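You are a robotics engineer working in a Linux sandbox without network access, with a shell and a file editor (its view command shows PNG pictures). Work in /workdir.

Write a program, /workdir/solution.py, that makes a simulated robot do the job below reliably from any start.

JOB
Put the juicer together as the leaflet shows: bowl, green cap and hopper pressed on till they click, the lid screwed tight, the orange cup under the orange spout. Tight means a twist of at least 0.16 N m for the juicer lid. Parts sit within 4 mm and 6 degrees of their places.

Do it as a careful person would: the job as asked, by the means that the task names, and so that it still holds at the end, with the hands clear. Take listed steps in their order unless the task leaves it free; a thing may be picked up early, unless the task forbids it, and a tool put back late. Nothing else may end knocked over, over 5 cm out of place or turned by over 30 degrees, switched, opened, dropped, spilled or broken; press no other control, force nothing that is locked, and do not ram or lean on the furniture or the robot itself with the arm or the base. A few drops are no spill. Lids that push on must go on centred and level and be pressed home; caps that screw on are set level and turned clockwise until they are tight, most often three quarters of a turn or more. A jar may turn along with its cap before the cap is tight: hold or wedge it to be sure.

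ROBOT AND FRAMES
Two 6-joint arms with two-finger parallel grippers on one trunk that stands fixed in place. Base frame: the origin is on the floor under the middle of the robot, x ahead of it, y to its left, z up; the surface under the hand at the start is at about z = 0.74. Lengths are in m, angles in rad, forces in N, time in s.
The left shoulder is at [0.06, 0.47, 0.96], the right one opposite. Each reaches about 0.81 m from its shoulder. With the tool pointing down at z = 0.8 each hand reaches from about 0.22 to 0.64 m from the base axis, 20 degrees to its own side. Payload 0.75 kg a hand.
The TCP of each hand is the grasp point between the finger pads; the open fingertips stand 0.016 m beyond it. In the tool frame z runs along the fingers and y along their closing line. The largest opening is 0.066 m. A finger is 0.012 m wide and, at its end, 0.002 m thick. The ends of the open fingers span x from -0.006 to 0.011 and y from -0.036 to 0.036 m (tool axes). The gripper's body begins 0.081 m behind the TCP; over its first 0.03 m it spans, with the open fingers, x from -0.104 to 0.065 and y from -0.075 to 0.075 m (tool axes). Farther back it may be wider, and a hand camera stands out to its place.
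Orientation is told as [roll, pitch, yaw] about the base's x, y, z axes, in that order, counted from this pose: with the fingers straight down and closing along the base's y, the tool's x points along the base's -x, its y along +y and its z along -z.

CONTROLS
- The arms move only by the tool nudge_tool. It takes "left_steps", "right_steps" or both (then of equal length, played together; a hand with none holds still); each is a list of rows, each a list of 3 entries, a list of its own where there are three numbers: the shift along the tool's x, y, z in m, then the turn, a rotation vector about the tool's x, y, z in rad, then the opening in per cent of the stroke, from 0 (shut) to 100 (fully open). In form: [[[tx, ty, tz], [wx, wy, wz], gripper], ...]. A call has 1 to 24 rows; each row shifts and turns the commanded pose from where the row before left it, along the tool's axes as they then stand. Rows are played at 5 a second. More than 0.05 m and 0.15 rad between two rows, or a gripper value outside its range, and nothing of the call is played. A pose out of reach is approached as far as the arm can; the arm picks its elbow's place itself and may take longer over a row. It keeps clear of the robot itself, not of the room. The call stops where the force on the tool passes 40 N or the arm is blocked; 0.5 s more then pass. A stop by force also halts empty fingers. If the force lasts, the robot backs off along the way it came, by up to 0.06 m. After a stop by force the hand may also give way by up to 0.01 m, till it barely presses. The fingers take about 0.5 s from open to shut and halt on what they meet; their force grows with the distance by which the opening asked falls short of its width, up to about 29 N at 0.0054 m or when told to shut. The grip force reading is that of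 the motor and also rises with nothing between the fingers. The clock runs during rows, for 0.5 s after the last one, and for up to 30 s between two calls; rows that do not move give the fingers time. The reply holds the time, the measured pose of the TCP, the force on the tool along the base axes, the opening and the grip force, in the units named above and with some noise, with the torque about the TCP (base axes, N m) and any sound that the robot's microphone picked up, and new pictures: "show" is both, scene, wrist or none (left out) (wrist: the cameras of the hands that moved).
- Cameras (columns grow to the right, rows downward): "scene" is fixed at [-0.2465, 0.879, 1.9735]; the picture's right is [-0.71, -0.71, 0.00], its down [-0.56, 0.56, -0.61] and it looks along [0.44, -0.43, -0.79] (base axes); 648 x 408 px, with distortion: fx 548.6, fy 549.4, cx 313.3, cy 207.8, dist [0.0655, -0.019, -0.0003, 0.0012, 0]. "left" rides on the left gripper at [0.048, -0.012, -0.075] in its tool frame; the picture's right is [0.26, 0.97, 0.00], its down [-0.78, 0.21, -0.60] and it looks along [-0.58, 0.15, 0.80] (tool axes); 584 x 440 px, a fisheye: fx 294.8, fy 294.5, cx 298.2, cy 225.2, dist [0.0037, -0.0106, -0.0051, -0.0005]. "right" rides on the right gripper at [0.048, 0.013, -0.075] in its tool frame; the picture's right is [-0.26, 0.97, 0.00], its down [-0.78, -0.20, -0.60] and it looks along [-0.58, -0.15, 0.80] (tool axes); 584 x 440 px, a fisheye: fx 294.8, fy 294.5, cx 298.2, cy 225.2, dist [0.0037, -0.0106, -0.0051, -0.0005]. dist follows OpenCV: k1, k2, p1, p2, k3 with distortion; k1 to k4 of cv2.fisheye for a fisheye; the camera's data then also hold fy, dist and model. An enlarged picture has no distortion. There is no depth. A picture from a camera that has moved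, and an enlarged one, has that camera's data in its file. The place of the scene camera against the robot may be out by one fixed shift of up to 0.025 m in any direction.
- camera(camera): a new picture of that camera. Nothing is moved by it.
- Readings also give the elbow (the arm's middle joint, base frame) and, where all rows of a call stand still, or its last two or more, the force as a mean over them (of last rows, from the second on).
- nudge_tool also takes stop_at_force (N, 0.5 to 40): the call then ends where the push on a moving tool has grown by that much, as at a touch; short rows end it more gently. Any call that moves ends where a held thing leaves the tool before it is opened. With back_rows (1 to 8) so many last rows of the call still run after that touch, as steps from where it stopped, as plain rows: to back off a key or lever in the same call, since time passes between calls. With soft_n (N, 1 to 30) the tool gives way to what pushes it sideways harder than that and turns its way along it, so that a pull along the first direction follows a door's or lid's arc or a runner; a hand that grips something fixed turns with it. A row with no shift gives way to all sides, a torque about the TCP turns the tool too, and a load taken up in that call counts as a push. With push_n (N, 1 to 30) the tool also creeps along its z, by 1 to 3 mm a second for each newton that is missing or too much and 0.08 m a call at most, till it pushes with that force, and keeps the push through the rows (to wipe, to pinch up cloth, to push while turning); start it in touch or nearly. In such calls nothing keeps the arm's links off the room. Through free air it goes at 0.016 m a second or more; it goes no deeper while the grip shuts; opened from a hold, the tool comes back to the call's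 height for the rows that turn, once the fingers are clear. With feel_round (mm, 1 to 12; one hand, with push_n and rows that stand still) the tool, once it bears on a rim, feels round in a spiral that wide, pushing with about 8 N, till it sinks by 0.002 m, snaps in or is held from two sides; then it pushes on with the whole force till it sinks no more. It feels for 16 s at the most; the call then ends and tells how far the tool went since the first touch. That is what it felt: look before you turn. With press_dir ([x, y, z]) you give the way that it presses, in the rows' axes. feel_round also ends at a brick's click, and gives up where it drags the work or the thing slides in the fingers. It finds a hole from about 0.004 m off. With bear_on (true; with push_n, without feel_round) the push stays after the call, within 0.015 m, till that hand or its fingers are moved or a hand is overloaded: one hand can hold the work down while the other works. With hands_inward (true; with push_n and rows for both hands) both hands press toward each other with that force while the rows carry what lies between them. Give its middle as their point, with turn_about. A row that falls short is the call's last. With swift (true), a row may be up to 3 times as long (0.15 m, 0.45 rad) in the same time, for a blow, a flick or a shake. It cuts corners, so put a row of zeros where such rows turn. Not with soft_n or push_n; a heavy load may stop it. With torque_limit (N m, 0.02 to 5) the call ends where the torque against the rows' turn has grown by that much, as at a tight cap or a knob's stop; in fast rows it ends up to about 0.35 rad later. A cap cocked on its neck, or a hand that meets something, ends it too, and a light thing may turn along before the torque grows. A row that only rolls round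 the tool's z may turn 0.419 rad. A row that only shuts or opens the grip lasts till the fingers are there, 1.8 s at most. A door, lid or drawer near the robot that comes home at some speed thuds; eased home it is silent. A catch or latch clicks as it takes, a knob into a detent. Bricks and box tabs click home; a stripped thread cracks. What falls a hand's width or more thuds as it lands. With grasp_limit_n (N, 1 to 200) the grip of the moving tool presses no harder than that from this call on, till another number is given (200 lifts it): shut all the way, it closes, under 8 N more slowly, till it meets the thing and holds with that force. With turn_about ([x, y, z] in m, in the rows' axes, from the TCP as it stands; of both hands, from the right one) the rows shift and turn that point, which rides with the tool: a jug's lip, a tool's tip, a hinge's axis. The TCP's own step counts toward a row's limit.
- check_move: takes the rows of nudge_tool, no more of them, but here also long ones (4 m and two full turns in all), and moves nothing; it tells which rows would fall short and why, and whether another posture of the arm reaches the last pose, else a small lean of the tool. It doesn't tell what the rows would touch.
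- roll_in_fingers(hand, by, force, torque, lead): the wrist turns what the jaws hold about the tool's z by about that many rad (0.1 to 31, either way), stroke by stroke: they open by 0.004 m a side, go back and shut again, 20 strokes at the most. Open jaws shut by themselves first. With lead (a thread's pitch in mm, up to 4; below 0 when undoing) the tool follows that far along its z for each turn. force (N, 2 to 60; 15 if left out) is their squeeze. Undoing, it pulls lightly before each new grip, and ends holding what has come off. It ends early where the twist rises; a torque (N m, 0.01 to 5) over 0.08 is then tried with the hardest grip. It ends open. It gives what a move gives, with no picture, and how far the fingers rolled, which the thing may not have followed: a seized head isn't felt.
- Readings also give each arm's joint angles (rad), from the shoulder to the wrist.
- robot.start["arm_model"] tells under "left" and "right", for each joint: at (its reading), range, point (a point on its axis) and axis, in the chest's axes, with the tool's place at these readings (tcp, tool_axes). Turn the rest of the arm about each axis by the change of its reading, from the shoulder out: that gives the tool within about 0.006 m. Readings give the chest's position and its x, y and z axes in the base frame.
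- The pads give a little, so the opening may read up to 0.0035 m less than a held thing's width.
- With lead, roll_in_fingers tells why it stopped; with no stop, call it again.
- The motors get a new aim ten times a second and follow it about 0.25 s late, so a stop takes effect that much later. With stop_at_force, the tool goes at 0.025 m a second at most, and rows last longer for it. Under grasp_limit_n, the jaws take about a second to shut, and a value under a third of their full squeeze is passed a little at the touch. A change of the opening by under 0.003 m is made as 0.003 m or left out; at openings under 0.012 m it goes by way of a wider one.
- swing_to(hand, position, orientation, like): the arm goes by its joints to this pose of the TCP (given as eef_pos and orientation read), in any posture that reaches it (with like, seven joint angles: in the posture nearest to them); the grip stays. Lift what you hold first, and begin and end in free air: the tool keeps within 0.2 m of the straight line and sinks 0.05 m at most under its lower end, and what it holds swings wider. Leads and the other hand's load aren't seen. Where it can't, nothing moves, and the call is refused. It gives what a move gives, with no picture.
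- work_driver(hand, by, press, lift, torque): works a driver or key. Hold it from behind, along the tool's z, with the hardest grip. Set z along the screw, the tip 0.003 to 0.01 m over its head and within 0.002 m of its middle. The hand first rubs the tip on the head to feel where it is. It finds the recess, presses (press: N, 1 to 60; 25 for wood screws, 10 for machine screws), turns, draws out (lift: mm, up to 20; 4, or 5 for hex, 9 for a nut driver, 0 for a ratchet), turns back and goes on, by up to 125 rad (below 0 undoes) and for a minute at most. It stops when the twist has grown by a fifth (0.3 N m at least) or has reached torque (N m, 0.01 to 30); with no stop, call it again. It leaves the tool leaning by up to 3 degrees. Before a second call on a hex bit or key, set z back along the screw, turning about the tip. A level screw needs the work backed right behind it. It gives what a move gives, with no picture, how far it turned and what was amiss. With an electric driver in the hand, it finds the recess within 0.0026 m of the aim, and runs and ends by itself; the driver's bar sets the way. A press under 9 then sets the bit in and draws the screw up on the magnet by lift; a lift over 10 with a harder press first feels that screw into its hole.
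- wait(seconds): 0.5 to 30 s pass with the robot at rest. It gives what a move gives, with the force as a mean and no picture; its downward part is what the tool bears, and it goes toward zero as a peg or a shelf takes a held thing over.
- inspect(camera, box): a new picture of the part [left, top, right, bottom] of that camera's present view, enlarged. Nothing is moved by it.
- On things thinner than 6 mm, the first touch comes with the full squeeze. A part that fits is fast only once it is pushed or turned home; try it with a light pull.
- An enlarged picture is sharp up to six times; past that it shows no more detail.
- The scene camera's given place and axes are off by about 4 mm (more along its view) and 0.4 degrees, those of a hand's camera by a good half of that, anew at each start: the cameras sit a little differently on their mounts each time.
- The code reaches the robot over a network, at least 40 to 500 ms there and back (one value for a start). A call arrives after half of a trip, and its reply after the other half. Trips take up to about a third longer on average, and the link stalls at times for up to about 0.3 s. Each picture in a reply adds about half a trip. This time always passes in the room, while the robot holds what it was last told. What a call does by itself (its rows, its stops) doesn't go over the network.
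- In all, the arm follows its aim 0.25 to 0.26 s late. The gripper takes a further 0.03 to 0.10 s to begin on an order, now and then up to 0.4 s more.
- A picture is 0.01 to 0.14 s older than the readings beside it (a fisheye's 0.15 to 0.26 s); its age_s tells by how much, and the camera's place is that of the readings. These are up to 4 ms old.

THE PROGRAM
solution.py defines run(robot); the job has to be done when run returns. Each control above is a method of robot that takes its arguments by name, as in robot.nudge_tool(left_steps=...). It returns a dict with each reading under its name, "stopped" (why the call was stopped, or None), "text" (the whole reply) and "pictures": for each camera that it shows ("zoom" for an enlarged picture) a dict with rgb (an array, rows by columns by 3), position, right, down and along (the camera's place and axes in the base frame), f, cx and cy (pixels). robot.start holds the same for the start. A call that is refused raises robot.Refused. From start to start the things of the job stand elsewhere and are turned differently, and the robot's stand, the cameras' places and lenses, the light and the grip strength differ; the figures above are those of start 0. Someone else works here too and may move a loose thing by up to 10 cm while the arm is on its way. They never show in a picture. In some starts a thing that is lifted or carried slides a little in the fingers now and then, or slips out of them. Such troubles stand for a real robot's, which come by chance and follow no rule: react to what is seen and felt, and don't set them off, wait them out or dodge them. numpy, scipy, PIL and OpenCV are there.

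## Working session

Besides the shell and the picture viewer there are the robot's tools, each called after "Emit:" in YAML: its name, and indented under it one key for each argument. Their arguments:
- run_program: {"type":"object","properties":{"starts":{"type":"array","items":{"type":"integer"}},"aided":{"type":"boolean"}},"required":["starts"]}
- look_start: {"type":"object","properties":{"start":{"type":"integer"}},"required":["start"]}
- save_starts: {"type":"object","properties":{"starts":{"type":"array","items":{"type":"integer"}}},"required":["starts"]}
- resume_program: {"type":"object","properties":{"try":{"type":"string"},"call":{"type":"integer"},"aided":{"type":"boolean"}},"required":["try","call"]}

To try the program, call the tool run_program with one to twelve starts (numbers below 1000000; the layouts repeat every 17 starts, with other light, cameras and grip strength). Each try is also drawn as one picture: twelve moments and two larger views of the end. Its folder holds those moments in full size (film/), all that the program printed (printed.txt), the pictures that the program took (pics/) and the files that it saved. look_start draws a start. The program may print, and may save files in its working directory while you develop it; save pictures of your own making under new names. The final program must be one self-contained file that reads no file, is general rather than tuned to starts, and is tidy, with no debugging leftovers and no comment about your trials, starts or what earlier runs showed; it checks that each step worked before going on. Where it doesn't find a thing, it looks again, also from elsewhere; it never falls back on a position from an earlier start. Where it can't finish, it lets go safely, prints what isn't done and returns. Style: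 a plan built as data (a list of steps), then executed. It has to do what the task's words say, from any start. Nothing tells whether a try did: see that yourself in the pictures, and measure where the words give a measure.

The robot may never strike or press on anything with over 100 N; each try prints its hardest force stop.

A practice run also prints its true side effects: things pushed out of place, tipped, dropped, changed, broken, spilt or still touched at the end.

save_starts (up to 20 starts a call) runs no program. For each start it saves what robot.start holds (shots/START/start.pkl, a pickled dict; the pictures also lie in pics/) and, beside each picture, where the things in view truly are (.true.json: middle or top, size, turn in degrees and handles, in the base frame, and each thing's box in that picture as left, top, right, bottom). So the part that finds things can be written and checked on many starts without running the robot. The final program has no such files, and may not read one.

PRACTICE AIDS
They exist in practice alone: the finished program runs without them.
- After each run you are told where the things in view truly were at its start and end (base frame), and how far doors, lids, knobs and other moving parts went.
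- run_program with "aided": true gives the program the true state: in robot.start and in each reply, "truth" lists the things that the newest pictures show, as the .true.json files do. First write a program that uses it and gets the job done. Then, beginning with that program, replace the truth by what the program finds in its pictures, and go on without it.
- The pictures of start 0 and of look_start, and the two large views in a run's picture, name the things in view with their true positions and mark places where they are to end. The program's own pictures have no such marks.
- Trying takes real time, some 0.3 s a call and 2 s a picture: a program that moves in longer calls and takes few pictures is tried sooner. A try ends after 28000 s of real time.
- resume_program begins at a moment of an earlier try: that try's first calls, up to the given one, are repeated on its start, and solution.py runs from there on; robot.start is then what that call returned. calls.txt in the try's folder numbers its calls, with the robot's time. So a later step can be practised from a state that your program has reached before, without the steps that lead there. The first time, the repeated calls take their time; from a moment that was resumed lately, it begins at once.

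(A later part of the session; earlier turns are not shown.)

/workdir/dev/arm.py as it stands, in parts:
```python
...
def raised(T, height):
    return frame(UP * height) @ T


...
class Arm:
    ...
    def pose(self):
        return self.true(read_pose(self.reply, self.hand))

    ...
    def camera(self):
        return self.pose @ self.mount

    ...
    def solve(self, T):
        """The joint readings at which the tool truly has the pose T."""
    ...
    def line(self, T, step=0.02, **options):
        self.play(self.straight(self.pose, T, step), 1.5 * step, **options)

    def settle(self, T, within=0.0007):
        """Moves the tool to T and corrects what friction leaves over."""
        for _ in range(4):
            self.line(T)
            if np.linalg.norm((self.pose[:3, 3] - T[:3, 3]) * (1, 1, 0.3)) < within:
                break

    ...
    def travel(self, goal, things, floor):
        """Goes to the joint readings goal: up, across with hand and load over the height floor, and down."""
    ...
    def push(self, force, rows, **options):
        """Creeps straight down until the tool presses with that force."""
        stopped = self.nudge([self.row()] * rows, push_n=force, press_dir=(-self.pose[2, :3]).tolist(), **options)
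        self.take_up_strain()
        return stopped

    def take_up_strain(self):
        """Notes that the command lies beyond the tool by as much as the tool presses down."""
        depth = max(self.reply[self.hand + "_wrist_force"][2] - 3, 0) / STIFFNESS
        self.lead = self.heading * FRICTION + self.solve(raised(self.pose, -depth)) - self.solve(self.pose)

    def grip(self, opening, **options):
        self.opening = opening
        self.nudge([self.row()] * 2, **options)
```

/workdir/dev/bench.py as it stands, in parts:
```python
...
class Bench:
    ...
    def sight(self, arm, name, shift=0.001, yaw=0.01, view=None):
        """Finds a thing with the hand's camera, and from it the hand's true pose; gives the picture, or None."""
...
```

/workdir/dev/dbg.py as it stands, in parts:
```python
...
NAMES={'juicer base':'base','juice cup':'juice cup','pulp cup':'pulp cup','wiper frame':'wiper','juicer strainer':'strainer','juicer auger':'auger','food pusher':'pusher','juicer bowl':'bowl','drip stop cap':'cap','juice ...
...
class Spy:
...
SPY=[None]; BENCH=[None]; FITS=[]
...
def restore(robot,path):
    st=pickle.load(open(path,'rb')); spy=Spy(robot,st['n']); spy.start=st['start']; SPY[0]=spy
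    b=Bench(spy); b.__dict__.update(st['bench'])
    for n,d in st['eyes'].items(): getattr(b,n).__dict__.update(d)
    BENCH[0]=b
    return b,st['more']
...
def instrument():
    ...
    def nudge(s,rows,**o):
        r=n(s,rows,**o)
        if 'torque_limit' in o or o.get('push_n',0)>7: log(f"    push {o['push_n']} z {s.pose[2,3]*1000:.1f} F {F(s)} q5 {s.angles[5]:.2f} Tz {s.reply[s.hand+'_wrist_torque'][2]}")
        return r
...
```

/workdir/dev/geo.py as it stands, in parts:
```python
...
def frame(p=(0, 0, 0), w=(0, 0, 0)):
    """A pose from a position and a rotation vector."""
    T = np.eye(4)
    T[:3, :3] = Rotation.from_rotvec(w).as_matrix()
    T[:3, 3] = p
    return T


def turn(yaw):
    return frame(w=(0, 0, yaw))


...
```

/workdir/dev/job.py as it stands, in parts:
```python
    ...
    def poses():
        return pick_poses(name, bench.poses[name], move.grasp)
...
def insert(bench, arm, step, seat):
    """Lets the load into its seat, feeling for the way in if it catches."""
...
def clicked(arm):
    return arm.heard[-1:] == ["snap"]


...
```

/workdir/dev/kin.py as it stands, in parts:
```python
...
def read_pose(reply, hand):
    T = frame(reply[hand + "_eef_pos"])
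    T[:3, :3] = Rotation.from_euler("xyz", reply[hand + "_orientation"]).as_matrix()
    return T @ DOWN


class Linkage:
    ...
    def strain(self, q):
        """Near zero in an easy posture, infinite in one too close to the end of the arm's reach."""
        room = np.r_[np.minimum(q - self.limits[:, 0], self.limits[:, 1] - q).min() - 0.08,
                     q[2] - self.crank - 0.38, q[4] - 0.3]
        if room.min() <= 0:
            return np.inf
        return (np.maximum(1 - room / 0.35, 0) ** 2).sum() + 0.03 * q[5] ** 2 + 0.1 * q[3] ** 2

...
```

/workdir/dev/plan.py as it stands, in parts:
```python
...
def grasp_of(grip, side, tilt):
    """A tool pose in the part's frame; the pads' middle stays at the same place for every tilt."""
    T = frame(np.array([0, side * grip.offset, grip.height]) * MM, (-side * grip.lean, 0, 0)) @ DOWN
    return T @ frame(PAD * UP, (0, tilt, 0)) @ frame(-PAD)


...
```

```bash
cd /workdir/runs/021_start3; wc log.txt; grep -v "^   \[[0-9]*\] \(sight\|check_hold\|scan\) [a-z ]* 0\.[5-9]" log.txt | cut -c1-220
```

```text
  286  3289 18069 log.txt
== juice cup call 0 t=0
   [16] scan leaflet 0.23 n=375 d=[  2.1 -10.9   0.9] [-0.1  0.   6.5]
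   [17] scan leaflet 0.08 n=318 d=[-20.3   8.7   3.7] [0.1 0.1 3.4]
  scan [18 t=6.5] cpu 11.9 missing [] base [-6, -16] -0d juic [-6, -21] pulp [-6, -22] bowl [-7, -16] 0d cap [-5, -18] wipe [-8, -14] stra [-7, -13] auge [-8, -10] lid [-7, -16] hopp [-5, -19] push [-6, -18]
== juice cup call 18 t=6.5
   [20] calibrate tips 0.49 n=504 d=[0.2 1.1 3.9] [-0.1 -0.1 -0.1]
   [21] anchor base 0.72 n=1121 d=[-8.3 -0.5 -0.1] [-3.4  2.1  4.4]
   [21] anchor base 0.62 n=1135 d=[ 8.4  0.5 -0. ] [ 3.4 -2.1  4.4]
  anchor [21 t=23.9] cpu 0.9 base [-2, -1] 1d juic [-2, -6] pulp [-2, -7] bowl [-3, -1] 0d cap [-1, -4] wipe [-5, 1] stra [-4, 1] auge [-5, 5] lid [-4, -1] hopp [-1, -4] push [-3, -3] leaf [-4, 2] -0d
== juice cup call 21 t=23.9
  plan_route [21 t=23.9] cpu 0.2 left cost 1.22 direct True tilt 24 target [461.5 341.7 752. ]
  pick [34 t=42.8] cpu 0.7 w 0.0578 f 33.3
== juice cup call 34 t=42.8
  plan_route [34 t=42.8] cpu 0.1 left cost 0.22 direct True tilt 25 target [461.5 341.7 752. ]
  lower [47 t=60.0] cpu 0.0 0.3 F [-1.5  0.2  7.9] w 0.0578
  misfit [48 t=60.0] cpu 0.2 1.3 0.6 0.9
== juice cup call 50 t=63.2
   [51] seated juice cup 0.64 n=275 d=[-0.7 -0.3  0.3] [-0.1  0.5 -0. ]
  seated [51 t=63.2] cpu 0.3 True [0.752, 0.83]
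== pulp cup call 51 t=63.2
  plan_route [51 t=63.2] cpu 0.3 left cost 0.34 direct True tilt 0 target [229.  350.8 752. ]
  pick [65 t=83.3] cpu 0.7 w 0.0581 f 32.7
== pulp cup call 65 t=83.3
  plan_route [65 t=83.3] cpu 0.1 left cost 0.14 direct True tilt 1 target [229.  350.8 752. ]
  lower [78 t=100.1] cpu 0.0 0.3 F [ 0.2  2.3 11.5] w 0.0581
  misfit [79 t=100.1] cpu 0.2 0.9 0.4 0.4
== pulp cup call 81 t=103.5
   [82] seated pulp cup 0.88 n=253 d=[-1.6 -0.7  0.6] [-0.4  0.8 -0. ]
  seated [82 t=103.5] cpu 0.3 True [0.752, 0.83]
== bowl call 82 t=103.5
  plan_route [82 t=103.5] cpu 0.4 left cost 0.03 direct True tilt 0 target [345.5 346.1 835.2]
  pick [94 t=119.4] cpu 0.7 w 0.0014 f 33.1
== bowl call 94 t=119.4
  plan_route [94 t=119.4] cpu 0.0 left cost 0.00 direct True tilt 1 target [345.5 346.1 835.2]
  lower [107 t=137.7] cpu 0.0 1.6 F [-1.4  3.2  7.4] w 0.0014
  misfit [108 t=137.7] cpu 0.2 0.8 2.5 1.0
== bowl call 110 t=141.2
    push 8 z 856.1 F [-1.4  0.5 14.4] q5 -0.07 Tz 0.01
    push 15 z 856.1 F [-0.8  0.9 17.4] q5 -0.07 Tz -0.04
   [118 t=152.1] {'push_n': 22} heard: snap
    push 22 z 854.9 F [-5.5  1.9 26.9] q5 -0.09 Tz 0.05
== bowl call 119 t=153.9
   [120] seated bowl 0.79 n=965 d=[ 0.1 -0.1  0.1] [-0.1 -0.1  0.5]
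  seated [120 t=153.9] cpu 0.5 True [0.835, 0.895]
== cap call 120 t=153.9
  plan_route [120 t=153.9] cpu 1.2 left cost 1.34 direct True tilt 0 target [437.8 340.1 863. ]
   [133] check_hold cap 0.44 n=303 d=[ 1.3 -0.2 -1.7] [-0.2  0.7 -0. ]
  pick [133 t=173.3] cpu 0.7 w 0.0205 f 7.9
== cap call 133 t=173.3
  plan_route [133 t=173.3] cpu 0.1 left cost 0.45 direct True tilt 1 target [437.8 340.1 863. ]
   [135] check_hold cap 0.47 n=300 d=[ 0.4 -0.7  0.1] [-1.8 -0.9  0. ]
  lower [143 t=185.6] cpu 0.0 6.1 F [ 0.8 -0.7  1.6] w 0.0213
  misfit [144 t=185.6] cpu 0.2 0.6 6.9 3.8
   [145 t=203.4] {'push_n': 6, 'feel_round': 4} the left tool went since the first touch: [0.0008, 0.0005, -0.0038]
  lower [145 t=203.4] cpu 0.0 -1.9 F [-1.4  1.9  4.1] w 0.02
  misfit [146 t=203.4] cpu 0.2 1.3 2.2 0.6
== cap call 148 t=206.8
    push 8 z 902.2 F [-3.2  2.2 10.4] q5 -0.02 Tz 0.01
   [157 t=218.6] {'push_n': 15} heard: snap
    push 15 z 900.9 F [-2.8  3.4 22.2] q5 -0.02 Tz 0.01
== cap call 158 t=220.1
   [159] seated cap 0.72 n=96 d=[-0.4  0.5  4.4] [-0.9 -0.4 -0. ]
  seated [159 t=220.1] cpu 0.3 False [0.863, 0.885]
== wiper call 159 t=220.1
  plan_route [159 t=220.1] cpu 1.4 left cost 0.98 direct True tilt 0 target [345.7 346.8 840.3]
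  pick [171 t=237.4] cpu 0.7 w 0.0046 f 33.3
== wiper call 171 t=237.4
  plan_route [171 t=237.4] cpu 0.1 left cost 0.94 direct True tilt 0 target [345.7 346.8 840.3]
  lower [183 t=256.0] cpu 0.0 1.3 F [1.1 1.4 3. ] w 0.0046
  misfit [184 t=256.0] cpu 0.2 0.5 1.7 0.5
== wiper call 186 t=259.5
   [187] seated wiper 0.81 n=683 d=[ 0.6 -0.5  0.6] [-0.3 -0.4  0. ]
  seated [187 t=259.5] cpu 0.5 True [0.84, 0.91]
== strainer call 187 t=259.5
  plan_route [187 t=259.5] cpu 0.8 left cost 0.59 direct True tilt 0 target [344.1 345.7 840.3]
  pick [197 t=272.7] cpu 0.6 w 0.0089 f 32.7
== strainer call 197 t=272.7
  plan_route [197 t=272.7] cpu 0.1 left cost 0.60 direct True tilt 3 target [344.1 345.7 840.3]
  lower [210 t=290.0] cpu 0.0 -0.5 F [-0.1  1.3  9.2] w 0.0089
  misfit [211 t=290.0] cpu 0.2 0.4 0.2 0.3
== strainer call 213 t=293.5
   [214] seated strainer 0.68 n=447 d=[-1.7 -0.5 -0.6] [-0.4  1.2  0. ]
  seated [214 t=293.5] cpu 0.6 True [0.84, 0.925]
== auger call 214 t=293.5
  plan_route [214 t=293.5] cpu 0.1 left cost 0.01 direct True tilt 0 target [343.9 345.7 844. ]
  pick [223 t=306.3] cpu 0.7 w 0.0192 f 33.6
== auger call 223 t=306.3
  plan_route [223 t=306.3] cpu 0.1 left cost 0.07 direct True tilt 2 target [343.9 345.7 844. ]
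  lower [234 t=321.5] cpu 0.0 2.9 F [-0.6  1.5  4.6] w 0.0192
  misfit [235 t=321.5] cpu 0.2 3.7 4.1 1.6
   [236 t=339.1] {'push_n': 6, 'feel_round': 4} the left tool went since the first touch: [-0.0036, 0.0015, -0.0015]
  lower [236 t=339.1] cpu 0.0 2.5 F [10.1 -3.6  7.5] w 0.0192
  misfit [237 t=339.1] cpu 0.2 1.4 3.2 2.2
== auger call 239 t=342.5
   [240] seated auger 0.71 n=190 d=[-0.5  0.3  3.9] [-0.1  0.4  0. ]
  seated [240 t=342.5] cpu 0.6 True [0.844, 0.938]
== lid call 240 t=342.5
  plan_route [240 t=342.5] cpu 0.0 left cost 0.00 direct True tilt 0 target [341.4 345.7 885.2]
  pick [252 t=359.5] cpu 0.8 w 0.0451 f 32.1
== lid call 252 t=359.5
  plan_route [252 t=359.5] cpu 0.0 left cost 0.00 direct True tilt 1 target [341.4 345.7 885.2]
   [255] sight base 0.45 n=1920 d=[ 5.7 -0.5  1.1] [-0.1 -0.7 -1. ]
   [259] sight base 0.41 n=1822 d=[0.5 0.6 0.2] [-0.5  0.   0.1]
  lower [262 t=374.7] cpu 0.0 2.8 F [-1.6 -2.4  7.5] w 0.0451
  misfit [263 t=374.7] cpu 0.2 1.5 2.8 0.6
    push 6 z 971.9 F [-1.3 -2.5  7. ] q5 -1.07 Tz 0.0
   [265 t=383.5] {'push_n': 6, 'torque_limit': 0.3} stopped in row 16 (left hand): the torque grew by the amount asked; the commanded pose is now the measured one
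    push 6 z 970.1 F [-2.2  0.3  0.1] q5 0.50 Tz 0.04
   [266 t=384.7] {'push_n': 6, 'torque_limit': 0.3} stopped in row 3 (left hand): the torque grew by the amount asked; the commanded pose is now the measured one
    push 6 z 969.9 F [-1.3  0.   2.3] q5 0.53 Tz -0.32
  screw [266 t=384.7] cpu 0.0 3.1972256977658446
== lid call 268 t=387.8
   [269] seated lid 0.69 n=902 d=[ 0.1 -0.2  0.1] [-0.1 -0.  -0. ]
  seated [269 t=387.8] cpu 0.8 True [0.885, 0.99]
== hopper call 269 t=387.8
  plan_route [269 t=387.8] cpu 2.0 right cost 0.37 direct False tilt 41 target [300. -60. 740.]
   [273] calibrate tips 0.44 n=478 d=[ 1.4 -0.4  0.2] [ 0.1 -0.3 -0.1]
  pick [284 t=413.1] cpu 1.0 w 0.0014 f 32.9
== hopper call 284 t=413.1
  plan_route [284 t=413.1] cpu 1.3 right cost 0.25 direct False tilt 41 target [300. -60. 740.]
  lower [288 t=425.5] cpu 0.0 6.9 F [-4.1 -3.5  7.4] w 0.0014
== hopper call 290 t=428.8
  plan_route [290 t=428.8] cpu 0.2 left cost 0.32 direct True tilt 41 target [342.6 345.9 978.2]
!! TROUBLE hopper the hopper is not in the fingers as it should be
== hopper call 304 t=452.8
  scan [306 t=452.8] cpu 0.7 missing [] base [-3, -3] -1d push [-1, -6] leaf [-3, 0] -0d hopp [2, 3]
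== hopper call 306 t=452.8
  plan_route [306 t=452.8] cpu 0.2 left cost 0.29 direct True tilt 41 target [342.6 345.9 978.2]
!! TROUBLE hopper the hopper is not in the fingers as it should be
== hopper call 323 t=475.2
  scan [325 t=475.2] cpu 0.8 missing [] base [-3, -3] -1d push [-1, -6] leaf [-3, 0] -0d hopp [0, 3]
== hopper call 325 t=475.2
  plan_route [325 t=475.2] cpu 0.2 left cost 0.30 direct True tilt 41 target [342.6 345.9 978.2]
  pick [338 t=491.5] cpu 0.7 w 0.0011 f 32.7
== hopper call 338 t=491.5
  plan_route [338 t=491.5] cpu 0.0 left cost 0.06 direct True tilt 41 target [342.6 345.9 978.2]
  lower [350 t=508.0] cpu 0.0 12.3 F [0.1 1.3 8.5] w 0.0011
  misfit [351 t=508.0] cpu 0.2 4.9 12.9 0.9
   [352 t=519.0] {'push_n': 6, 'feel_round': 4} the left tool went since the first touch: [-0.007, -0.0084, -0.0003]
  lower [352 t=519.0] cpu 0.0 10.9 F [ 5.4 -2.8  7.9] w 0.0011
  misfit [353 t=519.0] cpu 0.2 6.4 12.4 2.0
!! TROUBLE hopper the hopper doesn't go into its seat
== hopper call 356 t=522.2
  plan_route [356 t=522.2] cpu 0.0 left cost 0.06 direct True tilt 41 target [341.8 345.3 978.2]
   [368 t=535.1] {'push_n': 6} heard: pop
  lower [368 t=535.1] cpu 0.0 0.1 F [-1.   2.5  7. ] w 0.0011
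  misfit [369 t=535.1] cpu 0.2 1.4 0.5 0.7
== hopper call 371 t=538.8
    push 8 z 1008.7 F [-1.9 -0.1  7.8] q5 -0.10 Tz 0.01
   [378 t=550.1] {'push_n': 15} heard: snap
    push 15 z 1007.3 F [-2.4  2.5 20.1] q5 -0.10 Tz -0.08
== hopper call 379 t=551.5
   [380] seated hopper 0.83 n=680 d=[-0.1 -0.1 -0.1] [-0.2  0.2 -0. ]
  seated [380 t=551.5] cpu 0.8 True [0.978, 1.014]
== pusher call 380 t=551.5
  plan_route [380 t=551.5] cpu 0.1 left cost 0.01 direct True tilt 0 target [341.4 344.5 948.2]
  pick [390 t=565.8] cpu 0.7 w 0.0232 f 33.0
== pusher call 390 t=565.8
  plan_route [390 t=565.8] cpu 0.0 left cost 0.02 direct True tilt 1 target [341.4 344.5 948.2]
  lower [403 t=584.5] cpu 0.0 -0.2 F [2.8 0.9 9.2] w 0.0232
  misfit [404 t=584.5] cpu 0.2 1.6 0.1 0.4
== pusher call 406 t=587.7
   [407] seated pusher 0.80 n=300 d=[-1.  -1.5  1.4] [-0.2 -0.2 -0. ]
  seated [407 t=587.7] cpu 0.8 True [0.948, 1.04]
```

View /workdir/runs/021_start3/film.png

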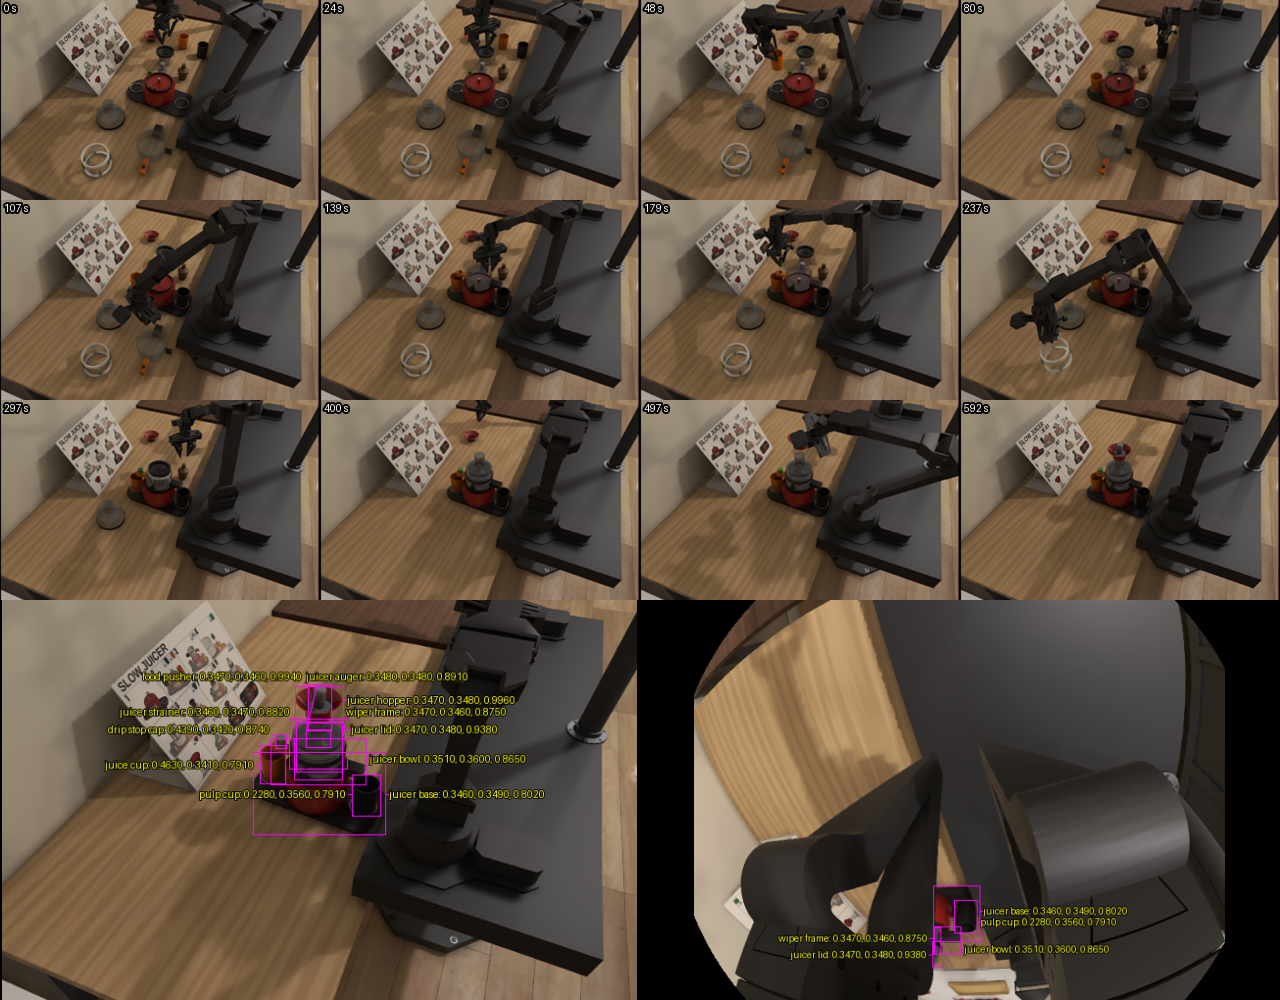

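```bash
cd /workdir/runs/021_start3; ls; sed -n '/== hopper call 269/,/== pusher call 380/p' log.txt | cut -c1-200; sed -n '295,305p;345,372p' calls.txt | cut -c1-200; tail -20 printed.txt
```

```text
calls.txt
film
film.png
log.txt
o
pics
printed.txt
s
solution.py
== hopper call 269 t=387.8
  plan_route [269 t=387.8] cpu 2.0 right cost 0.37 direct False tilt 41 target [300. -60. 740.]
   [273] calibrate tips 0.44 n=478 d=[ 1.4 -0.4  0.2] [ 0.1 -0.3 -0.1]
   [274] sight hopper 0.88 n=503 d=[ 6.4 -2.8  5.4] [ 1.6  0.4 -0.8]
   [276] sight hopper 0.85 n=768 d=[ 0.4 -0.9 -0.5] [-0.3  0.3 -0.1]
   [284] check_hold hopper 0.85 n=636 d=[-0.5 -1.9 -0.1] [-0.2  1.2 -0.2]
  pick [284 t=413.1] cpu 1.0 w 0.0014 f 32.9
== hopper call 284 t=413.1
  plan_route [284 t=413.1] cpu 1.3 right cost 0.25 direct False tilt 41 target [300. -60. 740.]
   [286] check_hold hopper 0.80 n=635 d=[-0.2 -0.2  0. ] [-0.2  0.1  0.1]
  lower [288 t=425.5] cpu 0.0 6.9 F [-4.1 -3.5  7.4] w 0.0014
== hopper call 290 t=428.8
  plan_route [290 t=428.8] cpu 0.2 left cost 0.32 direct True tilt 41 target [342.6 345.9 978.2]
   [293] sight hopper 0.84 n=604 d=[-1.   1.   8.2] [1.  0.1 0. ]
   [295] sight hopper 0.82 n=783 d=[ 0.3 -1.4  0. ] [-0.1 -0.2  0.1]
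!! TROUBLE hopper the hopper is not in the fingers as it should be
== hopper call 304 t=452.8
   [306] scan hopper 0.84 n=772 d=[-0.9 -4.  -0. ] [-0.1  0.1  0. ]
  scan [306 t=452.8] cpu 0.7 missing [] base [-3, -3] -1d push [-1, -6] leaf [-3, 0] -0d hopp [2, 3]
== hopper call 306 t=452.8
  plan_route [306 t=452.8] cpu 0.2 left cost 0.29 direct True tilt 41 target [342.6 345.9 978.2]
   [308] sight hopper 0.86 n=640 d=[-0.2 -0.1  0.3] [-0.2  0.2  0. ]
   [313] sight hopper 0.80 n=799 d=[ 1.6 -0.5 -0.3] [ 0.2 -0.3  0.1]
!! TROUBLE hopper the hopper is not in the fingers as it should be
== hopper call 323 t=475.2
   [325] scan hopper 0.84 n=758 d=[ 0.1  0.3 -0.1] [-0.   0.2  0. ]
  scan [325 t=475.2] cpu 0.8 missing [] base [-3, -3] -1d push [-1, -6] leaf [-3, 0] -0d hopp [0, 3]
== hopper call 325 t=475.2
  plan_route [325 t=475.2] cpu 0.2 left cost 0.30 direct True tilt 41 target [342.6 345.9 978.2]
   [327] sight hopper 0.86 n=650 d=[-0.2  0.1  0.7] [-0.2  0.1 -0. ]
   [330] sight hopper 0.81 n=806 d=[ 1.7 -0.2 -0.4] [ 0.3 -0.1  0.1]
   [338] check_hold hopper 0.80 n=656 d=[ 0.8 -2.7  0.7] [0.2 0.8 1.8]
  pick [338 t=491.5] cpu 0.7 w 0.0011 f 32.7
== hopper call 338 t=491.5
  plan_route [338 t=491.5] cpu 0.0 left cost 0.06 direct True tilt 41 target [342.6 345.9 978.2]
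   [340] check_hold hopper 0.81 n=667 d=[ 0.   0.  -0.1] [ 0.1 -0.   0. ]
   [341] sight base 0.56 n=2326 d=[ 1.5 -9.2 -6.6] [-1.1 -0.6 -1.7]
   [344] check_hold hopper 0.81 n=672 d=[0.  0.1 0.1] [ 0.1  0.  -0. ]
   [345] sight base 0.55 n=2391 d=[0.2 0.7 0.1] [-0.1  0.   0.3]
  lower [350 t=508.0] cpu 0.0 12.3 F [0.1 1.3 8.5] w 0.0011
   [351] check_hold hopper 0.82 n=672 d=[-0.2 -0.2  0.2] [-0.4  0.3  0. ]
  misfit [351 t=508.0] cpu 0.2 4.9 12.9 0.9
   [352 t=519.0] {'push_n': 6, 'feel_round': 4} the left tool went since the first touch: [-0.007, -0.0084, -0.0003]
  lower [352 t=519.0] cpu 0.0 10.9 F [ 5.4 -2.8  7.9] w 0.0011
   [353] check_hold hopper 0.82 n=668 d=[ 0.2 -0.3  0.3] [-0.5 -0.2  0.1]
  misfit [353 t=519.0] cpu 0.2 6.4 12.4 2.0
!! TROUBLE hopper the hopper doesn't go into its seat
   [356] check_hold hopper 0.82 n=662 d=[ 0.2  0.2 -0.5] [ 0.7 -0.2  0.1]
== hopper call 356 t=522.2
  plan_route [356 t=522.2] cpu 0.0 left cost 0.06 direct True tilt 41 target [341.8 345.3 978.2]
   [358] check_hold hopper 0.81 n=666 d=[ 0.  0. -0.] [ 0.1 -0.   0. ]
   [359] sight base 0.57 n=2574 d=[ 0.  -0.7 -0.1] [ 0.1  0.  -0.3]
   [362] check_hold hopper 0.81 n=666 d=[0.  0.1 0.1] [ 0.1 -0.  -0. ]
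   [363] sight base 0.56 n=2438 d=[1.6 1.4 1.2] [ 0.1 -0.1  0.2]
   [368 t=535.1] {'push_n': 6} heard: pop
  lower [368 t=535.1] cpu 0.0 0.1 F [-1.   2.5  7. ] w 0.0011
   [369] check_hold hopper 0.83 n=661 d=[ 0.2 -0.1 -0.3] [0.4 0.2 0.3]
  misfit [369 t=535.1] cpu 0.2 1.4 0.5 0.7
== hopper call 371 t=538.8
   [373] sight base 0.68 n=1145 d=[ 2.2  8.5 -0.9] [ 1.4 -0.8  0.9]
    push 8 z 1008.7 F [-1.9 -0.1  7.8] q5 -0.10 Tz 0.01
   [378 t=550.1] {'push_n': 15} heard: snap
    push 15 z 1007.3 F [-2.4  2.5 20.1] q5 -0.10 Tz -0.08
== hopper call 379 t=551.5
   [380] sight base 0.69 n=1720 d=[ 0.4 -1.  -1. ] [-0.1 -0.2 -0.3]
   [380] seated hopper 0.83 n=680 d=[-0.1 -0.1 -0.1] [-0.2  0.2 -0. ]
  seated [380 t=551.5] cpu 0.8 True [0.978, 1.014]
== pusher call 380 t=551.5
295 439.9 s inspect
296 441.2 s nudge_tool
297 442.2 s nudge_tool
298 443.2 s nudge_tool
299 445.7 s nudge_tool
300 446.9 s nudge_tool
301 448.9 s nudge_tool
302 450.0 s nudge_tool
303 451.0 s nudge_tool
304 452.8 s nudge_tool
305 453.0 s inspect
345 500.6 s inspect
346 502.2 s nudge_tool
347 503.3 s nudge_tool
348 504.3 s nudge_tool
349 505.3 s nudge_tool
350 508.0 s nudge_tool
351 508.1 s inspect
352 519.0 s nudge_tool
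353 519.1 s inspect
354 521.2 s nudge_tool
355 522.2 s nudge_tool
356 522.3 s inspect
357 523.6 s nudge_tool
358 523.8 s inspect
359 524.2 s inspect
360 526.0 s nudge_tool
361 527.1 s nudge_tool
362 527.2 s inspect
363 527.6 s inspect
364 529.2 s nudge_tool
365 530.2 s nudge_tool
366 531.2 s nudge_tool
367 532.3 s nudge_tool
368 535.1 s nudge_tool
369 535.2 s inspect
370 536.7 s nudge_tool
371 538.8 s nudge_tool
372 542.6 s nudge_tool
hopper: the hopper is not in the fingers as it should be
hopper: the hopper is not in the fingers as it should be
hopper: the hopper doesn't go into its seat
```

```bash
cd /workdir; cat > solution.py <<'E'
import sys; sys.path.insert(0,'/workdir/dev')
from job import *
import json
np.set_printoptions(linewidth=200,suppress=True,precision=1)
def run(robot):
    r=robot.start
    def show(r,tag):
        T=read_pose(r,'left'); print(tag,T[:3,3]*1000,r['left_wrist_force'],r['left_wrist_torque'],r.get('heard'))
    show(r,'start')
    r=robot.camera(camera='scene')
    for t in r['truth']:
        if t['name'] in('juicer bowl','juicer hopper','juicer lid','drip stop cap'): print(json.dumps(t))
    r=robot.start
    for k in range(16):
        T=read_pose(r,'left'); d=-T[2,:3]*0.0015
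        r=robot.nudge_tool(left_steps=[[d.tolist(),[0,0,0],0]]); show(r,k)
        if r['left_wrist_force'][2]>9: break
    r=robot.camera(camera='scene')
    for t in r['truth']:
        if t['name'] in('juicer bowl','juicer hopper','juicer lid','drip stop cap'): print(json.dumps(t))
E
```

```text
(no output)
```

Emit:
resume_program:
  try: "021_start3"
  call: 367
  aided: true

```text
start 3: the program ran to its end; ended at 538 s after 8 calls; force stops 0; side effects: jc hopper is still touched; picture: runs/022_start3/film.png
truly, at the start (base frame, m): juicer base middle [0.346, 0.349, 0.802], turned -4.0 degrees; juice cup middle [0.363, -0.088, 0.779], turned 126.0 degrees; pulp cup middle [0.238, -0.048, 0.779], turned 116.0 degrees; wiper frame middle [0.433, 0.764, 0.775], turned 45.0 degrees; juicer strainer middle [0.409, 0.091, 0.782], turned 107.0 degrees; juicer auger middle [0.282, 0.175, 0.787], turned -178.0 degrees; food pusher middle [0.383, 0.203, 0.786], turned 29.0 degrees; juicer bowl middle [0.255, 0.634, 0.77], turned 94.0 degrees; drip stop cap middle [0.452, 0.201, 0.751], turned -76.0 degrees; juicer lid middle [0.496, 0.551, 0.792], turned 107.0 degrees; juicer hopper middle [0.567, -0.096, 0.758], turned -133.0 degrees
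truly, at the end (base frame, m): juicer base middle [0.346, 0.349, 0.802], turned -4.0 degrees; juice cup middle [0.463, 0.341, 0.791], turned 34.0 degrees; pulp cup middle [0.228, 0.356, 0.791], turned 113.0 degrees; wiper frame middle [0.346, 0.347, 0.875], turned -18.0 degrees; juicer strainer middle [0.345, 0.348, 0.883], turned 129.0 degrees; juicer auger middle [0.347, 0.348, 0.891], turned -150.0 degrees; food pusher middle [0.383, 0.203, 0.786], turned 29.0 degrees; juicer bowl middle [0.35, 0.36, 0.865], turned -3.0 degrees; drip stop cap middle [0.438, 0.343, 0.874], turned -26.0 degrees; juicer lid middle [0.346, 0.349, 0.938], turned 43.0 degrees; juicer hopper middle [0.347, 0.348, 1.007], turned -1.0 degrees
start [ 313.6  376.1 1031.2] [-1.8, 1.1, 1.5] [-0.03, 0.2, -0.09] None
{"name": "juicer bowl", "centre": [0.35, 0.36, 0.865], "size": [0.222, 0.14, 0.06], "yaw": -3.0, "tilt": 0, "foot_top_z": [0.835, 0.895]}
{"name": "drip stop cap", "centre": [0.438, 0.343, 0.874], "size": [0.022, 0.022, 0.022], "yaw": -26.0, "tilt": 0, "foot_top_z": [0.863, 0.885]}
{"name": "juicer lid", "centre": [0.346, 0.349, 0.938], "size": [0.125, 0.125, 0.105], "yaw": 43.0, "tilt": 0, "foot_top_z": [0.885, 0.99]}
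{"name": "juicer hopper", "centre": [0.346, 0.348, 1.012], "size": [0.094, 0.094, 0.036], "yaw": -1.0, "tilt": 0, "foot_top_z": [0.994, 1.03]}
0 [ 314.1  376.5 1030.4] [0.4, 1.8, 2.8] [0.03, 0.17, -0.1] None
1 [ 314.1  376.6 1028.7] [0.3, 1.0, 2.5] [0.02, 0.17, -0.1] None
2 [ 314.1  376.5 1028.2] [0.4, 0.6, 3.1] [0.01, 0.22, -0.06] None
3 [ 314.1  376.4 1026.5] [-1.0, 1.1, 3.7] [0.05, 0.15, -0.13] None
4 [ 314.4  376.3 1026.5] [-3.3, 3.2, 8.8] [0.05, 0.3, -0.17] None
5 [ 314.6  376.3 1026.6] [-6.5, 3.8, 12.9] [0.01, 0.31, -0.2] None
{"name": "juicer bowl", "centre": [0.35, 0.36, 0.865], "size": [0.222, 0.14, 0.06], "yaw": -3.0, "tilt": 0, "foot_top_z": [0.835, 0.895]}
{"name": "drip stop cap", "centre": [0.438, 0.343, 0.874], "size": [0.022, 0.022, 0.022], "yaw": -26.0, "tilt": 0, "foot_top_z": [0.863, 0.885]}
{"name": "juicer lid", "centre": [0.346, 0.349, 0.938], "size": [0.125, 0.125, 0.105], "yaw": 43.0, "tilt": 0, "foot_top_z": [0.885, 0.99]}
{"name": "juicer hopper", "centre": [0.347, 0.348, 1.007], "size": [0.094, 0.094, 0.036], "yaw": -1.0, "tilt": 0, "foot_top_z": [0.989, 1.026]}
```

```bash
cd /workdir; cat > solution.py <<'E'
import sys; sys.path.insert(0,'/workdir/dev')
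from job import *
import json
np.set_printoptions(linewidth=200,suppress=True,precision=1)
def run(robot):
    r=robot.start
    def show(r,tag):
        T=read_pose(r,'left'); print(tag,r['t'],T[:3,3]*1000,r['left_wrist_force'],r['left_wrist_torque'],r.get('heard'))
    def truth():
        r=robot.camera(camera='scene')
        print([ (t['name'][-6:],t['centre'],t['yaw'],t['tilt']) for t in r['truth'] if t['name'] in('juicer bowl','juicer hopper','juicer lid','drip stop cap')])
    show(r,'start')
    for k in range(12):
        T=read_pose(r,'left'); d=-T[2,:3]
        r=robot.nudge_tool(left_steps=[[[0,0,0],[0,0,0],0]]*1,push_n=6,press_dir=d.tolist()); show(r,k)
        if k%3==2 or r.get('heard'): truth()
E
```

```text
(no output)
```

Emit:
resume_program:
  try: "021_start3"
  call: 367
  aided: true

```text
start 3: the program ran to its end; ended at 543 s after 16 calls; force stops 0; side effects: jc hopper is still touched; picture: runs/023_start3/film.png
truly, at the start (base frame, m): juicer base middle [0.346, 0.349, 0.802], turned -4.0 degrees; juice cup middle [0.363, -0.088, 0.779], turned 126.0 degrees; pulp cup middle [0.238, -0.048, 0.779], turned 116.0 degrees; wiper frame middle [0.433, 0.764, 0.775], turned 45.0 degrees; juicer strainer middle [0.409, 0.091, 0.782], turned 107.0 degrees; juicer auger middle [0.282, 0.175, 0.787], turned -178.0 degrees; food pusher middle [0.383, 0.203, 0.786], turned 29.0 degrees; juicer bowl middle [0.255, 0.634, 0.77], turned 94.0 degrees; drip stop cap middle [0.452, 0.201, 0.751], turned -76.0 degrees; juicer lid middle [0.496, 0.551, 0.792], turned 107.0 degrees; juicer hopper middle [0.567, -0.096, 0.758], turned -133.0 degrees
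truly, at the end (base frame, m): juicer base middle [0.346, 0.349, 0.802], turned -4.0 degrees; juice cup middle [0.463, 0.341, 0.791], turned 34.0 degrees; pulp cup middle [0.228, 0.356, 0.791], turned 113.0 degrees; wiper frame middle [0.346, 0.347, 0.875], turned -18.0 degrees; juicer strainer middle [0.345, 0.348, 0.883], turned 129.0 degrees; juicer auger middle [0.347, 0.348, 0.891], turned -150.0 degrees; food pusher middle [0.383, 0.203, 0.786], turned 29.0 degrees; juicer bowl middle [0.35, 0.36, 0.865], turned -3.0 degrees; drip stop cap middle [0.438, 0.343, 0.874], turned -26.0 degrees; juicer lid middle [0.346, 0.349, 0.938], turned 43.0 degrees; juicer hopper middle [0.347, 0.348, 1.007], turned -1.0 degrees
start 532.3 [ 313.6  376.1 1031.2] [-1.8, 1.1, 1.5] [-0.03, 0.2, -0.09] None
0 533.1 [ 314.1  376.6 1029.1] [0.5, 1.9, 2.8] [0.05, 0.17, -0.1] None
1 533.9 [ 314.1  376.5 1026.5] [-0.9, 0.2, 2.7] [0.04, 0.19, -0.08] None
2 534.8 [ 314.5  376.4 1026.2] [-6.3, 5.1, 12.5] [0.08, 0.35, -0.23] None
[('r bowl', [0.35, 0.36, 0.865], -3.0, 0), ('op cap', [0.438, 0.343, 0.874], -26.0, 0), ('er lid', [0.346, 0.349, 0.938], 43.0, 0), ('hopper', [0.347, 0.348, 1.007], -1.0, 1)]
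3 535.8 [ 314.5  376.4 1026.2] [-4.2, 3.2, 8.8] [0.01, 0.09, -0.06] None
4 536.6 [ 314.5  376.5 1026.2] [-2.7, 1.7, 9.4] [0.0, 0.09, -0.1] None
5 537.5 [ 314.4  376.5 1026.2] [-2.6, 2.3, 8.8] [0.01, 0.12, -0.05] None
[('r bowl', [0.35, 0.36, 0.865], -3.0, 0), ('op cap', [0.438, 0.343, 0.874], -26.0, 0), ('er lid', [0.346, 0.349, 0.938], 43.0, 0), ('hopper', [0.347, 0.348, 1.007], -1.0, 0)]
6 538.5 [ 314.4  376.5 1026.1] [-2.7, 2.4, 8.7] [0.02, 0.12, -0.1] None
7 539.3 [ 314.3  376.5 1026.1] [-3.2, 3.3, 8.9] [0.01, 0.11, -0.11] None
8 540.1 [ 314.3  376.5 1026.1] [-2.6, 3.3, 8.9] [-0.02, 0.08, -0.1] None
[('r bowl', [0.35, 0.36, 0.865], -3.0, 0), ('op cap', [0.438, 0.343, 0.874], -26.0, 0), ('er lid', [0.346, 0.349, 0.938], 43.0, 0), ('hopper', [0.347, 0.348, 1.007], -1.0, 0)]
9 541.1 [ 314.3  376.5 1026.1] [-3.1, 2.7, 8.0] [0.0, 0.1, -0.11] None
10 542.0 [ 314.3  376.6 1026.1] [-3.7, 2.6, 8.3] [0.0, 0.09, -0.09] None
11 542.8 [ 314.3  376.6 1026. ] [-3.3, 2.8, 8.4] [0.03, 0.06, -0.08] None
[('r bowl', [0.35, 0.36, 0.865], -3.0, 0), ('op cap', [0.438, 0.343, 0.874], -26.0, 0), ('er lid', [0.346, 0.349, 0.938], 43.0, 0), ('hopper', [0.347, 0.348, 1.007], -1.0, 0)]
```

```bash
cd /workdir; cat > solution.py <<'E'
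import sys; sys.path.insert(0,'/workdir/dev')
from job import *
import json
np.set_printoptions(linewidth=200,suppress=True,precision=1)
def run(robot):
    r=robot.start
    def show(r,tag):
        T=read_pose(r,'left'); print(tag,r['t'],T[:3,3]*1000,r['left_wrist_force'],r['left_wrist_torque'],r.get('heard'))
    def truth():
        r=robot.camera(camera='scene')
        print([ (t['name'][-6:],t['centre'],t['yaw'],t['tilt']) for t in r['truth'] if t['name'] in('juicer base','juicer bowl','juicer hopper','juicer lid','drip stop cap')])
    show(r,'start'); print(r['text'][-300:]); truth()
    def go(d):
        nonlocal r
        T=read_pose(r,'left'); r=robot.nudge_tool(left_steps=[[(T[:3,:3].T@d/1000).tolist(),[0,0,0],0]]); show(r,d)
    go(np.array([0,0,4.]))
    for k in range(7):
        go(np.array([2.,0,0]))
        if k%2==0: truth()
E
```

```text
(no output)
```

Emit:
resume_program:
  try: "021_start3"
  call: 368
  aided: true

```text
start 3: the program ran to its end; ended at 543 s after 13 calls; force stops 0; side effects: jc hopper is still touched; picture: runs/024_start3/film.png
truly, at the start (base frame, m): juicer base middle [0.346, 0.349, 0.802], turned -4.0 degrees; juice cup middle [0.363, -0.088, 0.779], turned 126.0 degrees; pulp cup middle [0.238, -0.048, 0.779], turned 116.0 degrees; wiper frame middle [0.433, 0.764, 0.775], turned 45.0 degrees; juicer strainer middle [0.409, 0.091, 0.782], turned 107.0 degrees; juicer auger middle [0.282, 0.175, 0.787], turned -178.0 degrees; food pusher middle [0.383, 0.203, 0.786], turned 29.0 degrees; juicer bowl middle [0.255, 0.634, 0.77], turned 94.0 degrees; drip stop cap middle [0.452, 0.201, 0.751], turned -76.0 degrees; juicer lid middle [0.496, 0.551, 0.792], turned 107.0 degrees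; juicer hopper middle [0.567, -0.096, 0.758], turned -133.0 degrees
truly, at the end (base frame, m): juicer base middle [0.346, 0.349, 0.802], turned -4.0 degrees; juice cup middle [0.463, 0.341, 0.791], turned 34.0 degrees; pulp cup middle [0.228, 0.356, 0.791], turned 113.0 degrees; wiper frame middle [0.349, 0.346, 0.878], turned -17.0 degrees; juicer strainer middle [0.349, 0.347, 0.886], turned 129.0 degrees; juicer auger middle [0.35, 0.348, 0.894], turned -149.0 degrees; food pusher middle [0.383, 0.203, 0.786], turned 29.0 degrees; juicer bowl middle [0.353, 0.359, 0.868], turned -3.0 degrees; drip stop cap middle [0.441, 0.342, 0.872], turned -26.0 degrees; juicer lid middle [0.353, 0.346, 0.941], turned 43.0 degrees; juicer hopper middle [0.357, 0.345, 1.001], turned -1.0 degrees
start 535.1 [ 314.8  375.7 1016.2] [-2.9, 2.4, 6.2] [-0.02, 0.09, 0.0] pop
orce: 0.0
right_joint angles: [1.567, -0.37, 0.0, 1.799, -0.026, 1.707, 0.009]
right_elbow: [0.06, -0.5229, 1.2607]
left joints allow a turn about the tool's z of: [3.84, -2.269]
chest position: [-0.0, -0.0001, 0.9601]
chest axes: [[1.0, 0.0, 0.0001], [0.0, 1.0, 0.0], [-0.0001, 0.0, 1.0]]
heard: pop
[('r base', [0.346, 0.349, 0.802], -4.0, 0), ('r bowl', [0.351, 0.36, 0.865], -3.0, 0), ('op cap', [0.439, 0.342, 0.874], -27.0, 0), ('er lid', [0.347, 0.348, 0.938], 43.0, 0), ('hopper', [0.348, 0.347, 0.998], 0.0, 0)]
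[0. 0. 4.] 536.1 [ 314.3  375.6 1016.3] [-1.2, 0.0, 0.0] [-0.05, -0.21, 0.18] None
[2. 0. 0.] 537.0 [ 314.6  375.6 1016.4] [-4.1, 1.6, 0.2] [0.01, -0.12, 0.12] None
[('r base', [0.346, 0.349, 0.802], -4.0, 0), ('r bowl', [0.351, 0.36, 0.865], -3.0, 0), ('op cap', [0.439, 0.342, 0.874], -27.0, 0), ('er lid', [0.347, 0.348, 0.938], 43.0, 0), ('hopper', [0.348, 0.347, 0.998], 0.0, 0)]
[2. 0. 0.] 538.0 [ 315.3  375.5 1016.4] [-7.4, 1.6, 2.5] [0.01, -0.03, 0.13] None
[2. 0. 0.] 538.8 [ 316.2  375.2 1017. ] [-10.9, 3.9, 5.1] [0.06, 0.09, -0.04] None
[('r base', [0.346, 0.349, 0.802], -4.0, 0), ('r bowl', [0.352, 0.36, 0.865], -4.0, 0), ('op cap', [0.44, 0.342, 0.874], -27.0, 0), ('er lid', [0.348, 0.347, 0.938], 43.0, 0), ('hopper', [0.349, 0.347, 0.998], 0.0, 0)]
[2. 0. 0.] 540.0 [ 318.7  375.2 1018.3] [-10.8, 4.5, 7.4] [0.04, 0.27, -0.09] None
[2. 0. 0.] 540.9 [ 320.2  374.6 1018.9] [-13.0, 4.4, 9.2] [0.05, 0.32, -0.09] None
[('r base', [0.346, 0.349, 0.802], -4.0, 0), ('r bowl', [0.352, 0.36, 0.867], -4.0, 2), ('op cap', [0.44, 0.342, 0.873], -27.0, 2), ('er lid', [0.351, 0.347, 0.94], 43.0, 2), ('hopper', [0.353, 0.346, 1.0], -1.0, 0)]
[2. 0. 0.] 541.9 [ 321.8  374.  1019.5] [-14.9, 4.1, 9.3] [0.03, 0.27, -0.14] None
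[2. 0. 0.] 542.7 [ 323.9  373.6 1020.3] [-13.8, 2.3, 9.3] [-0.02, 0.3, -0.12] None
[('r base', [0.346, 0.349, 0.802], -4.0, 0), ('r bowl', [0.353, 0.359, 0.868], -3.0, 4), ('op cap', [0.441, 0.342, 0.872], -26.0, 4), ('er lid', [0.353, 0.346, 0.941], 43.0, 4), ('hopper', [0.356, 0.345, 1.001], -1.0, 0)]
```

```bash
cd /workdir; cat runs/024_start3/printed.txt | cut -c1-330
```

```text
start 535.1 [ 314.8  375.7 1016.2] [-2.9, 2.4, 6.2] [-0.02, 0.09, 0.0] pop
orce: 0.0
right_joint angles: [1.567, -0.37, 0.0, 1.799, -0.026, 1.707, 0.009]
right_elbow: [0.06, -0.5229, 1.2607]
left joints allow a turn about the tool's z of: [3.84, -2.269]
chest position: [-0.0, -0.0001, 0.9601]
chest axes: [[1.0, 0.0, 0.0001], [0.0, 1.0, 0.0], [-0.0001, 0.0, 1.0]]
heard: pop
[('r base', [0.346, 0.349, 0.802], -4.0, 0), ('r bowl', [0.351, 0.36, 0.865], -3.0, 0), ('op cap', [0.439, 0.342, 0.874], -27.0, 0), ('er lid', [0.347, 0.348, 0.938], 43.0, 0), ('hopper', [0.348, 0.347, 0.998], 0.0, 0)]
[0. 0. 4.] 536.1 [ 314.3  375.6 1016.3] [-1.2, 0.0, 0.0] [-0.05, -0.21, 0.18] None
[2. 0. 0.] 537.0 [ 314.6  375.6 1016.4] [-4.1, 1.6, 0.2] [0.01, -0.12, 0.12] None
[('r base', [0.346, 0.349, 0.802], -4.0, 0), ('r bowl', [0.351, 0.36, 0.865], -3.0, 0), ('op cap', [0.439, 0.342, 0.874], -27.0, 0), ('er lid', [0.347, 0.348, 0.938], 43.0, 0), ('hopper', [0.348, 0.347, 0.998], 0.0, 0)]
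[2. 0. 0.] 538.0 [ 315.3  375.5 1016.4] [-7.4, 1.6, 2.5] [0.01, -0.03, 0.13] None
[2. 0. 0.] 538.8 [ 316.2  375.2 1017. ] [-10.9, 3.9, 5.1] [0.06, 0.09, -0.04] None
[('r base', [0.346, 0.349, 0.802], -4.0, 0), ('r bowl', [0.352, 0.36, 0.865], -4.0, 0), ('op cap', [0.44, 0.342, 0.874], -27.0, 0), ('er lid', [0.348, 0.347, 0.938], 43.0, 0), ('hopper', [0.349, 0.347, 0.998], 0.0, 0)]
[2. 0. 0.] 540.0 [ 318.7  375.2 1018.3] [-10.8, 4.5, 7.4] [0.04, 0.27, -0.09] None
[2. 0. 0.] 540.9 [ 320.2  374.6 1018.9] [-13.0, 4.4, 9.2] [0.05, 0.32, -0.09] None
[('r base', [0.346, 0.349, 0.802], -4.0, 0), ('r bowl', [0.352, 0.36, 0.867], -4.0, 2), ('op cap', [0.44, 0.342, 0.873], -27.0, 2), ('er lid', [0.351, 0.347, 0.94], 43.0, 2), ('hopper', [0.353, 0.346, 1.0], -1.0, 0)]
[2. 0. 0.] 541.9 [ 321.8  374.  1019.5] [-14.9, 4.1, 9.3] [0.03, 0.27, -0.14] None
[2. 0. 0.] 542.7 [ 323.9  373.6 1020.3] [-13.8, 2.3, 9.3] [-0.02, 0.3, -0.12] None
[('r base', [0.346, 0.349, 0.802], -4.0, 0), ('r bowl', [0.353, 0.359, 0.868], -3.0, 4), ('op cap', [0.441, 0.342, 0.872], -26.0, 4), ('er lid', [0.353, 0.346, 0.941], 43.0, 4), ('hopper', [0.356, 0.345, 1.001], -1.0, 0)]
```

```bash
cd /workdir; cat > dev/exp.py <<'E'
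import sys; sys.path.insert(0,'/workdir/dev')
import dbg
from dbg import *
def start(robot,path):
    global b,arm,spy
    dbg.instrument(); b,_=dbg.restore(robot,path); arm=b.left; spy=dbg.SPY[0]
    return b,arm,spy
def show(tag,a=None):
    a=a or arm; r=a.reply; print(tag,r['t'],a.pose[:3,3]*1000,r[a.hand+'_wrist_force'],r[a.hand+'_wrist_torque'],r.get('heard') or '', r['stopped'] or '')
def truth(*names):
    r=spy.camera(camera='scene')
    print('   ',[(NAMES[t['name']],t['centre'],t['yaw'],t['tilt']) for t in r['truth'] if NAMES.get(t['name']) in names])
def go(d,a=None,**o):
    a=a or arm; return a.nudge([a.row(frame(a.pose[:3,:3].T@np.array(d)/1000))],**o)
def reset(a=None):
    a=a or arm; a.take_up_strain()
E
cat > solution.py <<'E'
import sys; sys.path.insert(0,'/workdir/dev')
from exp import *
def run(robot):
    b,arm,spy=start(robot,'/workdir/runs/021_start3/s/119.pkl')
    B=lambda: b.poses['base']@b.fitted['bowl']
    def pull():
        tool=B()@turn(np.pi)@grasp_of(GRIPS['bowl'],1,0)
        if arm.linkage.strain(arm.solve(tool))>1: tool=B()@grasp_of(GRIPS['bowl'],-1,0)
        arm.opening=0.022; b.travel(arm,arm.solve(raised(tool,0.04))); b.sight(arm,'base',0.002,0.02); arm.settle(raised(tool,0.03)); arm.line(tool)
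        arm.grip(0,grasp_limit_n=5); arm.grip(0,grasp_limit_n=200); show('gripped')
        n=0
        for k in range(20):
            go([0,0,1.5]); show('pull'); n+=1
            if arm.reply.get('heard'): break
        truth('bowl','base')
        go([0,0,-1.5*n]); arm.grip(0.022); arm.lead*=0; arm.line(raised(arm.pose,0.04)); truth('bowl','base'); arm.heard.clear()
    def press_at(x,y,z,opening,yaw=0):
        tool=B()@frame(np.array([x,y,z])*MM,(0,0,yaw))@DOWN@frame((-0.003,0,-0.0155))
        arm.opening=opening; b.travel(arm,arm.solve(raised(tool,0.075-z*MM))); b.sight(arm,'base',0.002,0.02); arm.settle(raised(tool,0.016)); arm.line(raised(tool,0.008))
        for force, rows in ((8, 7), (15, 4), (22, 4), (28, 5), (30, 8)):
            if not clicked(arm): arm.push(force, rows); show(f'press {x,y,z} {force}')
        truth('bowl'); arm.line(raised(tool,0.08-z*MM))
    pull()
    press_at(66,0,26.5,0)
    if clicked(arm): pull()
    press_at(0,-56.5,60,0,np.pi/2)
    if clicked(arm): pull()
    press_at(0,0,6,0.03)
E
```

```text
(no output)
```

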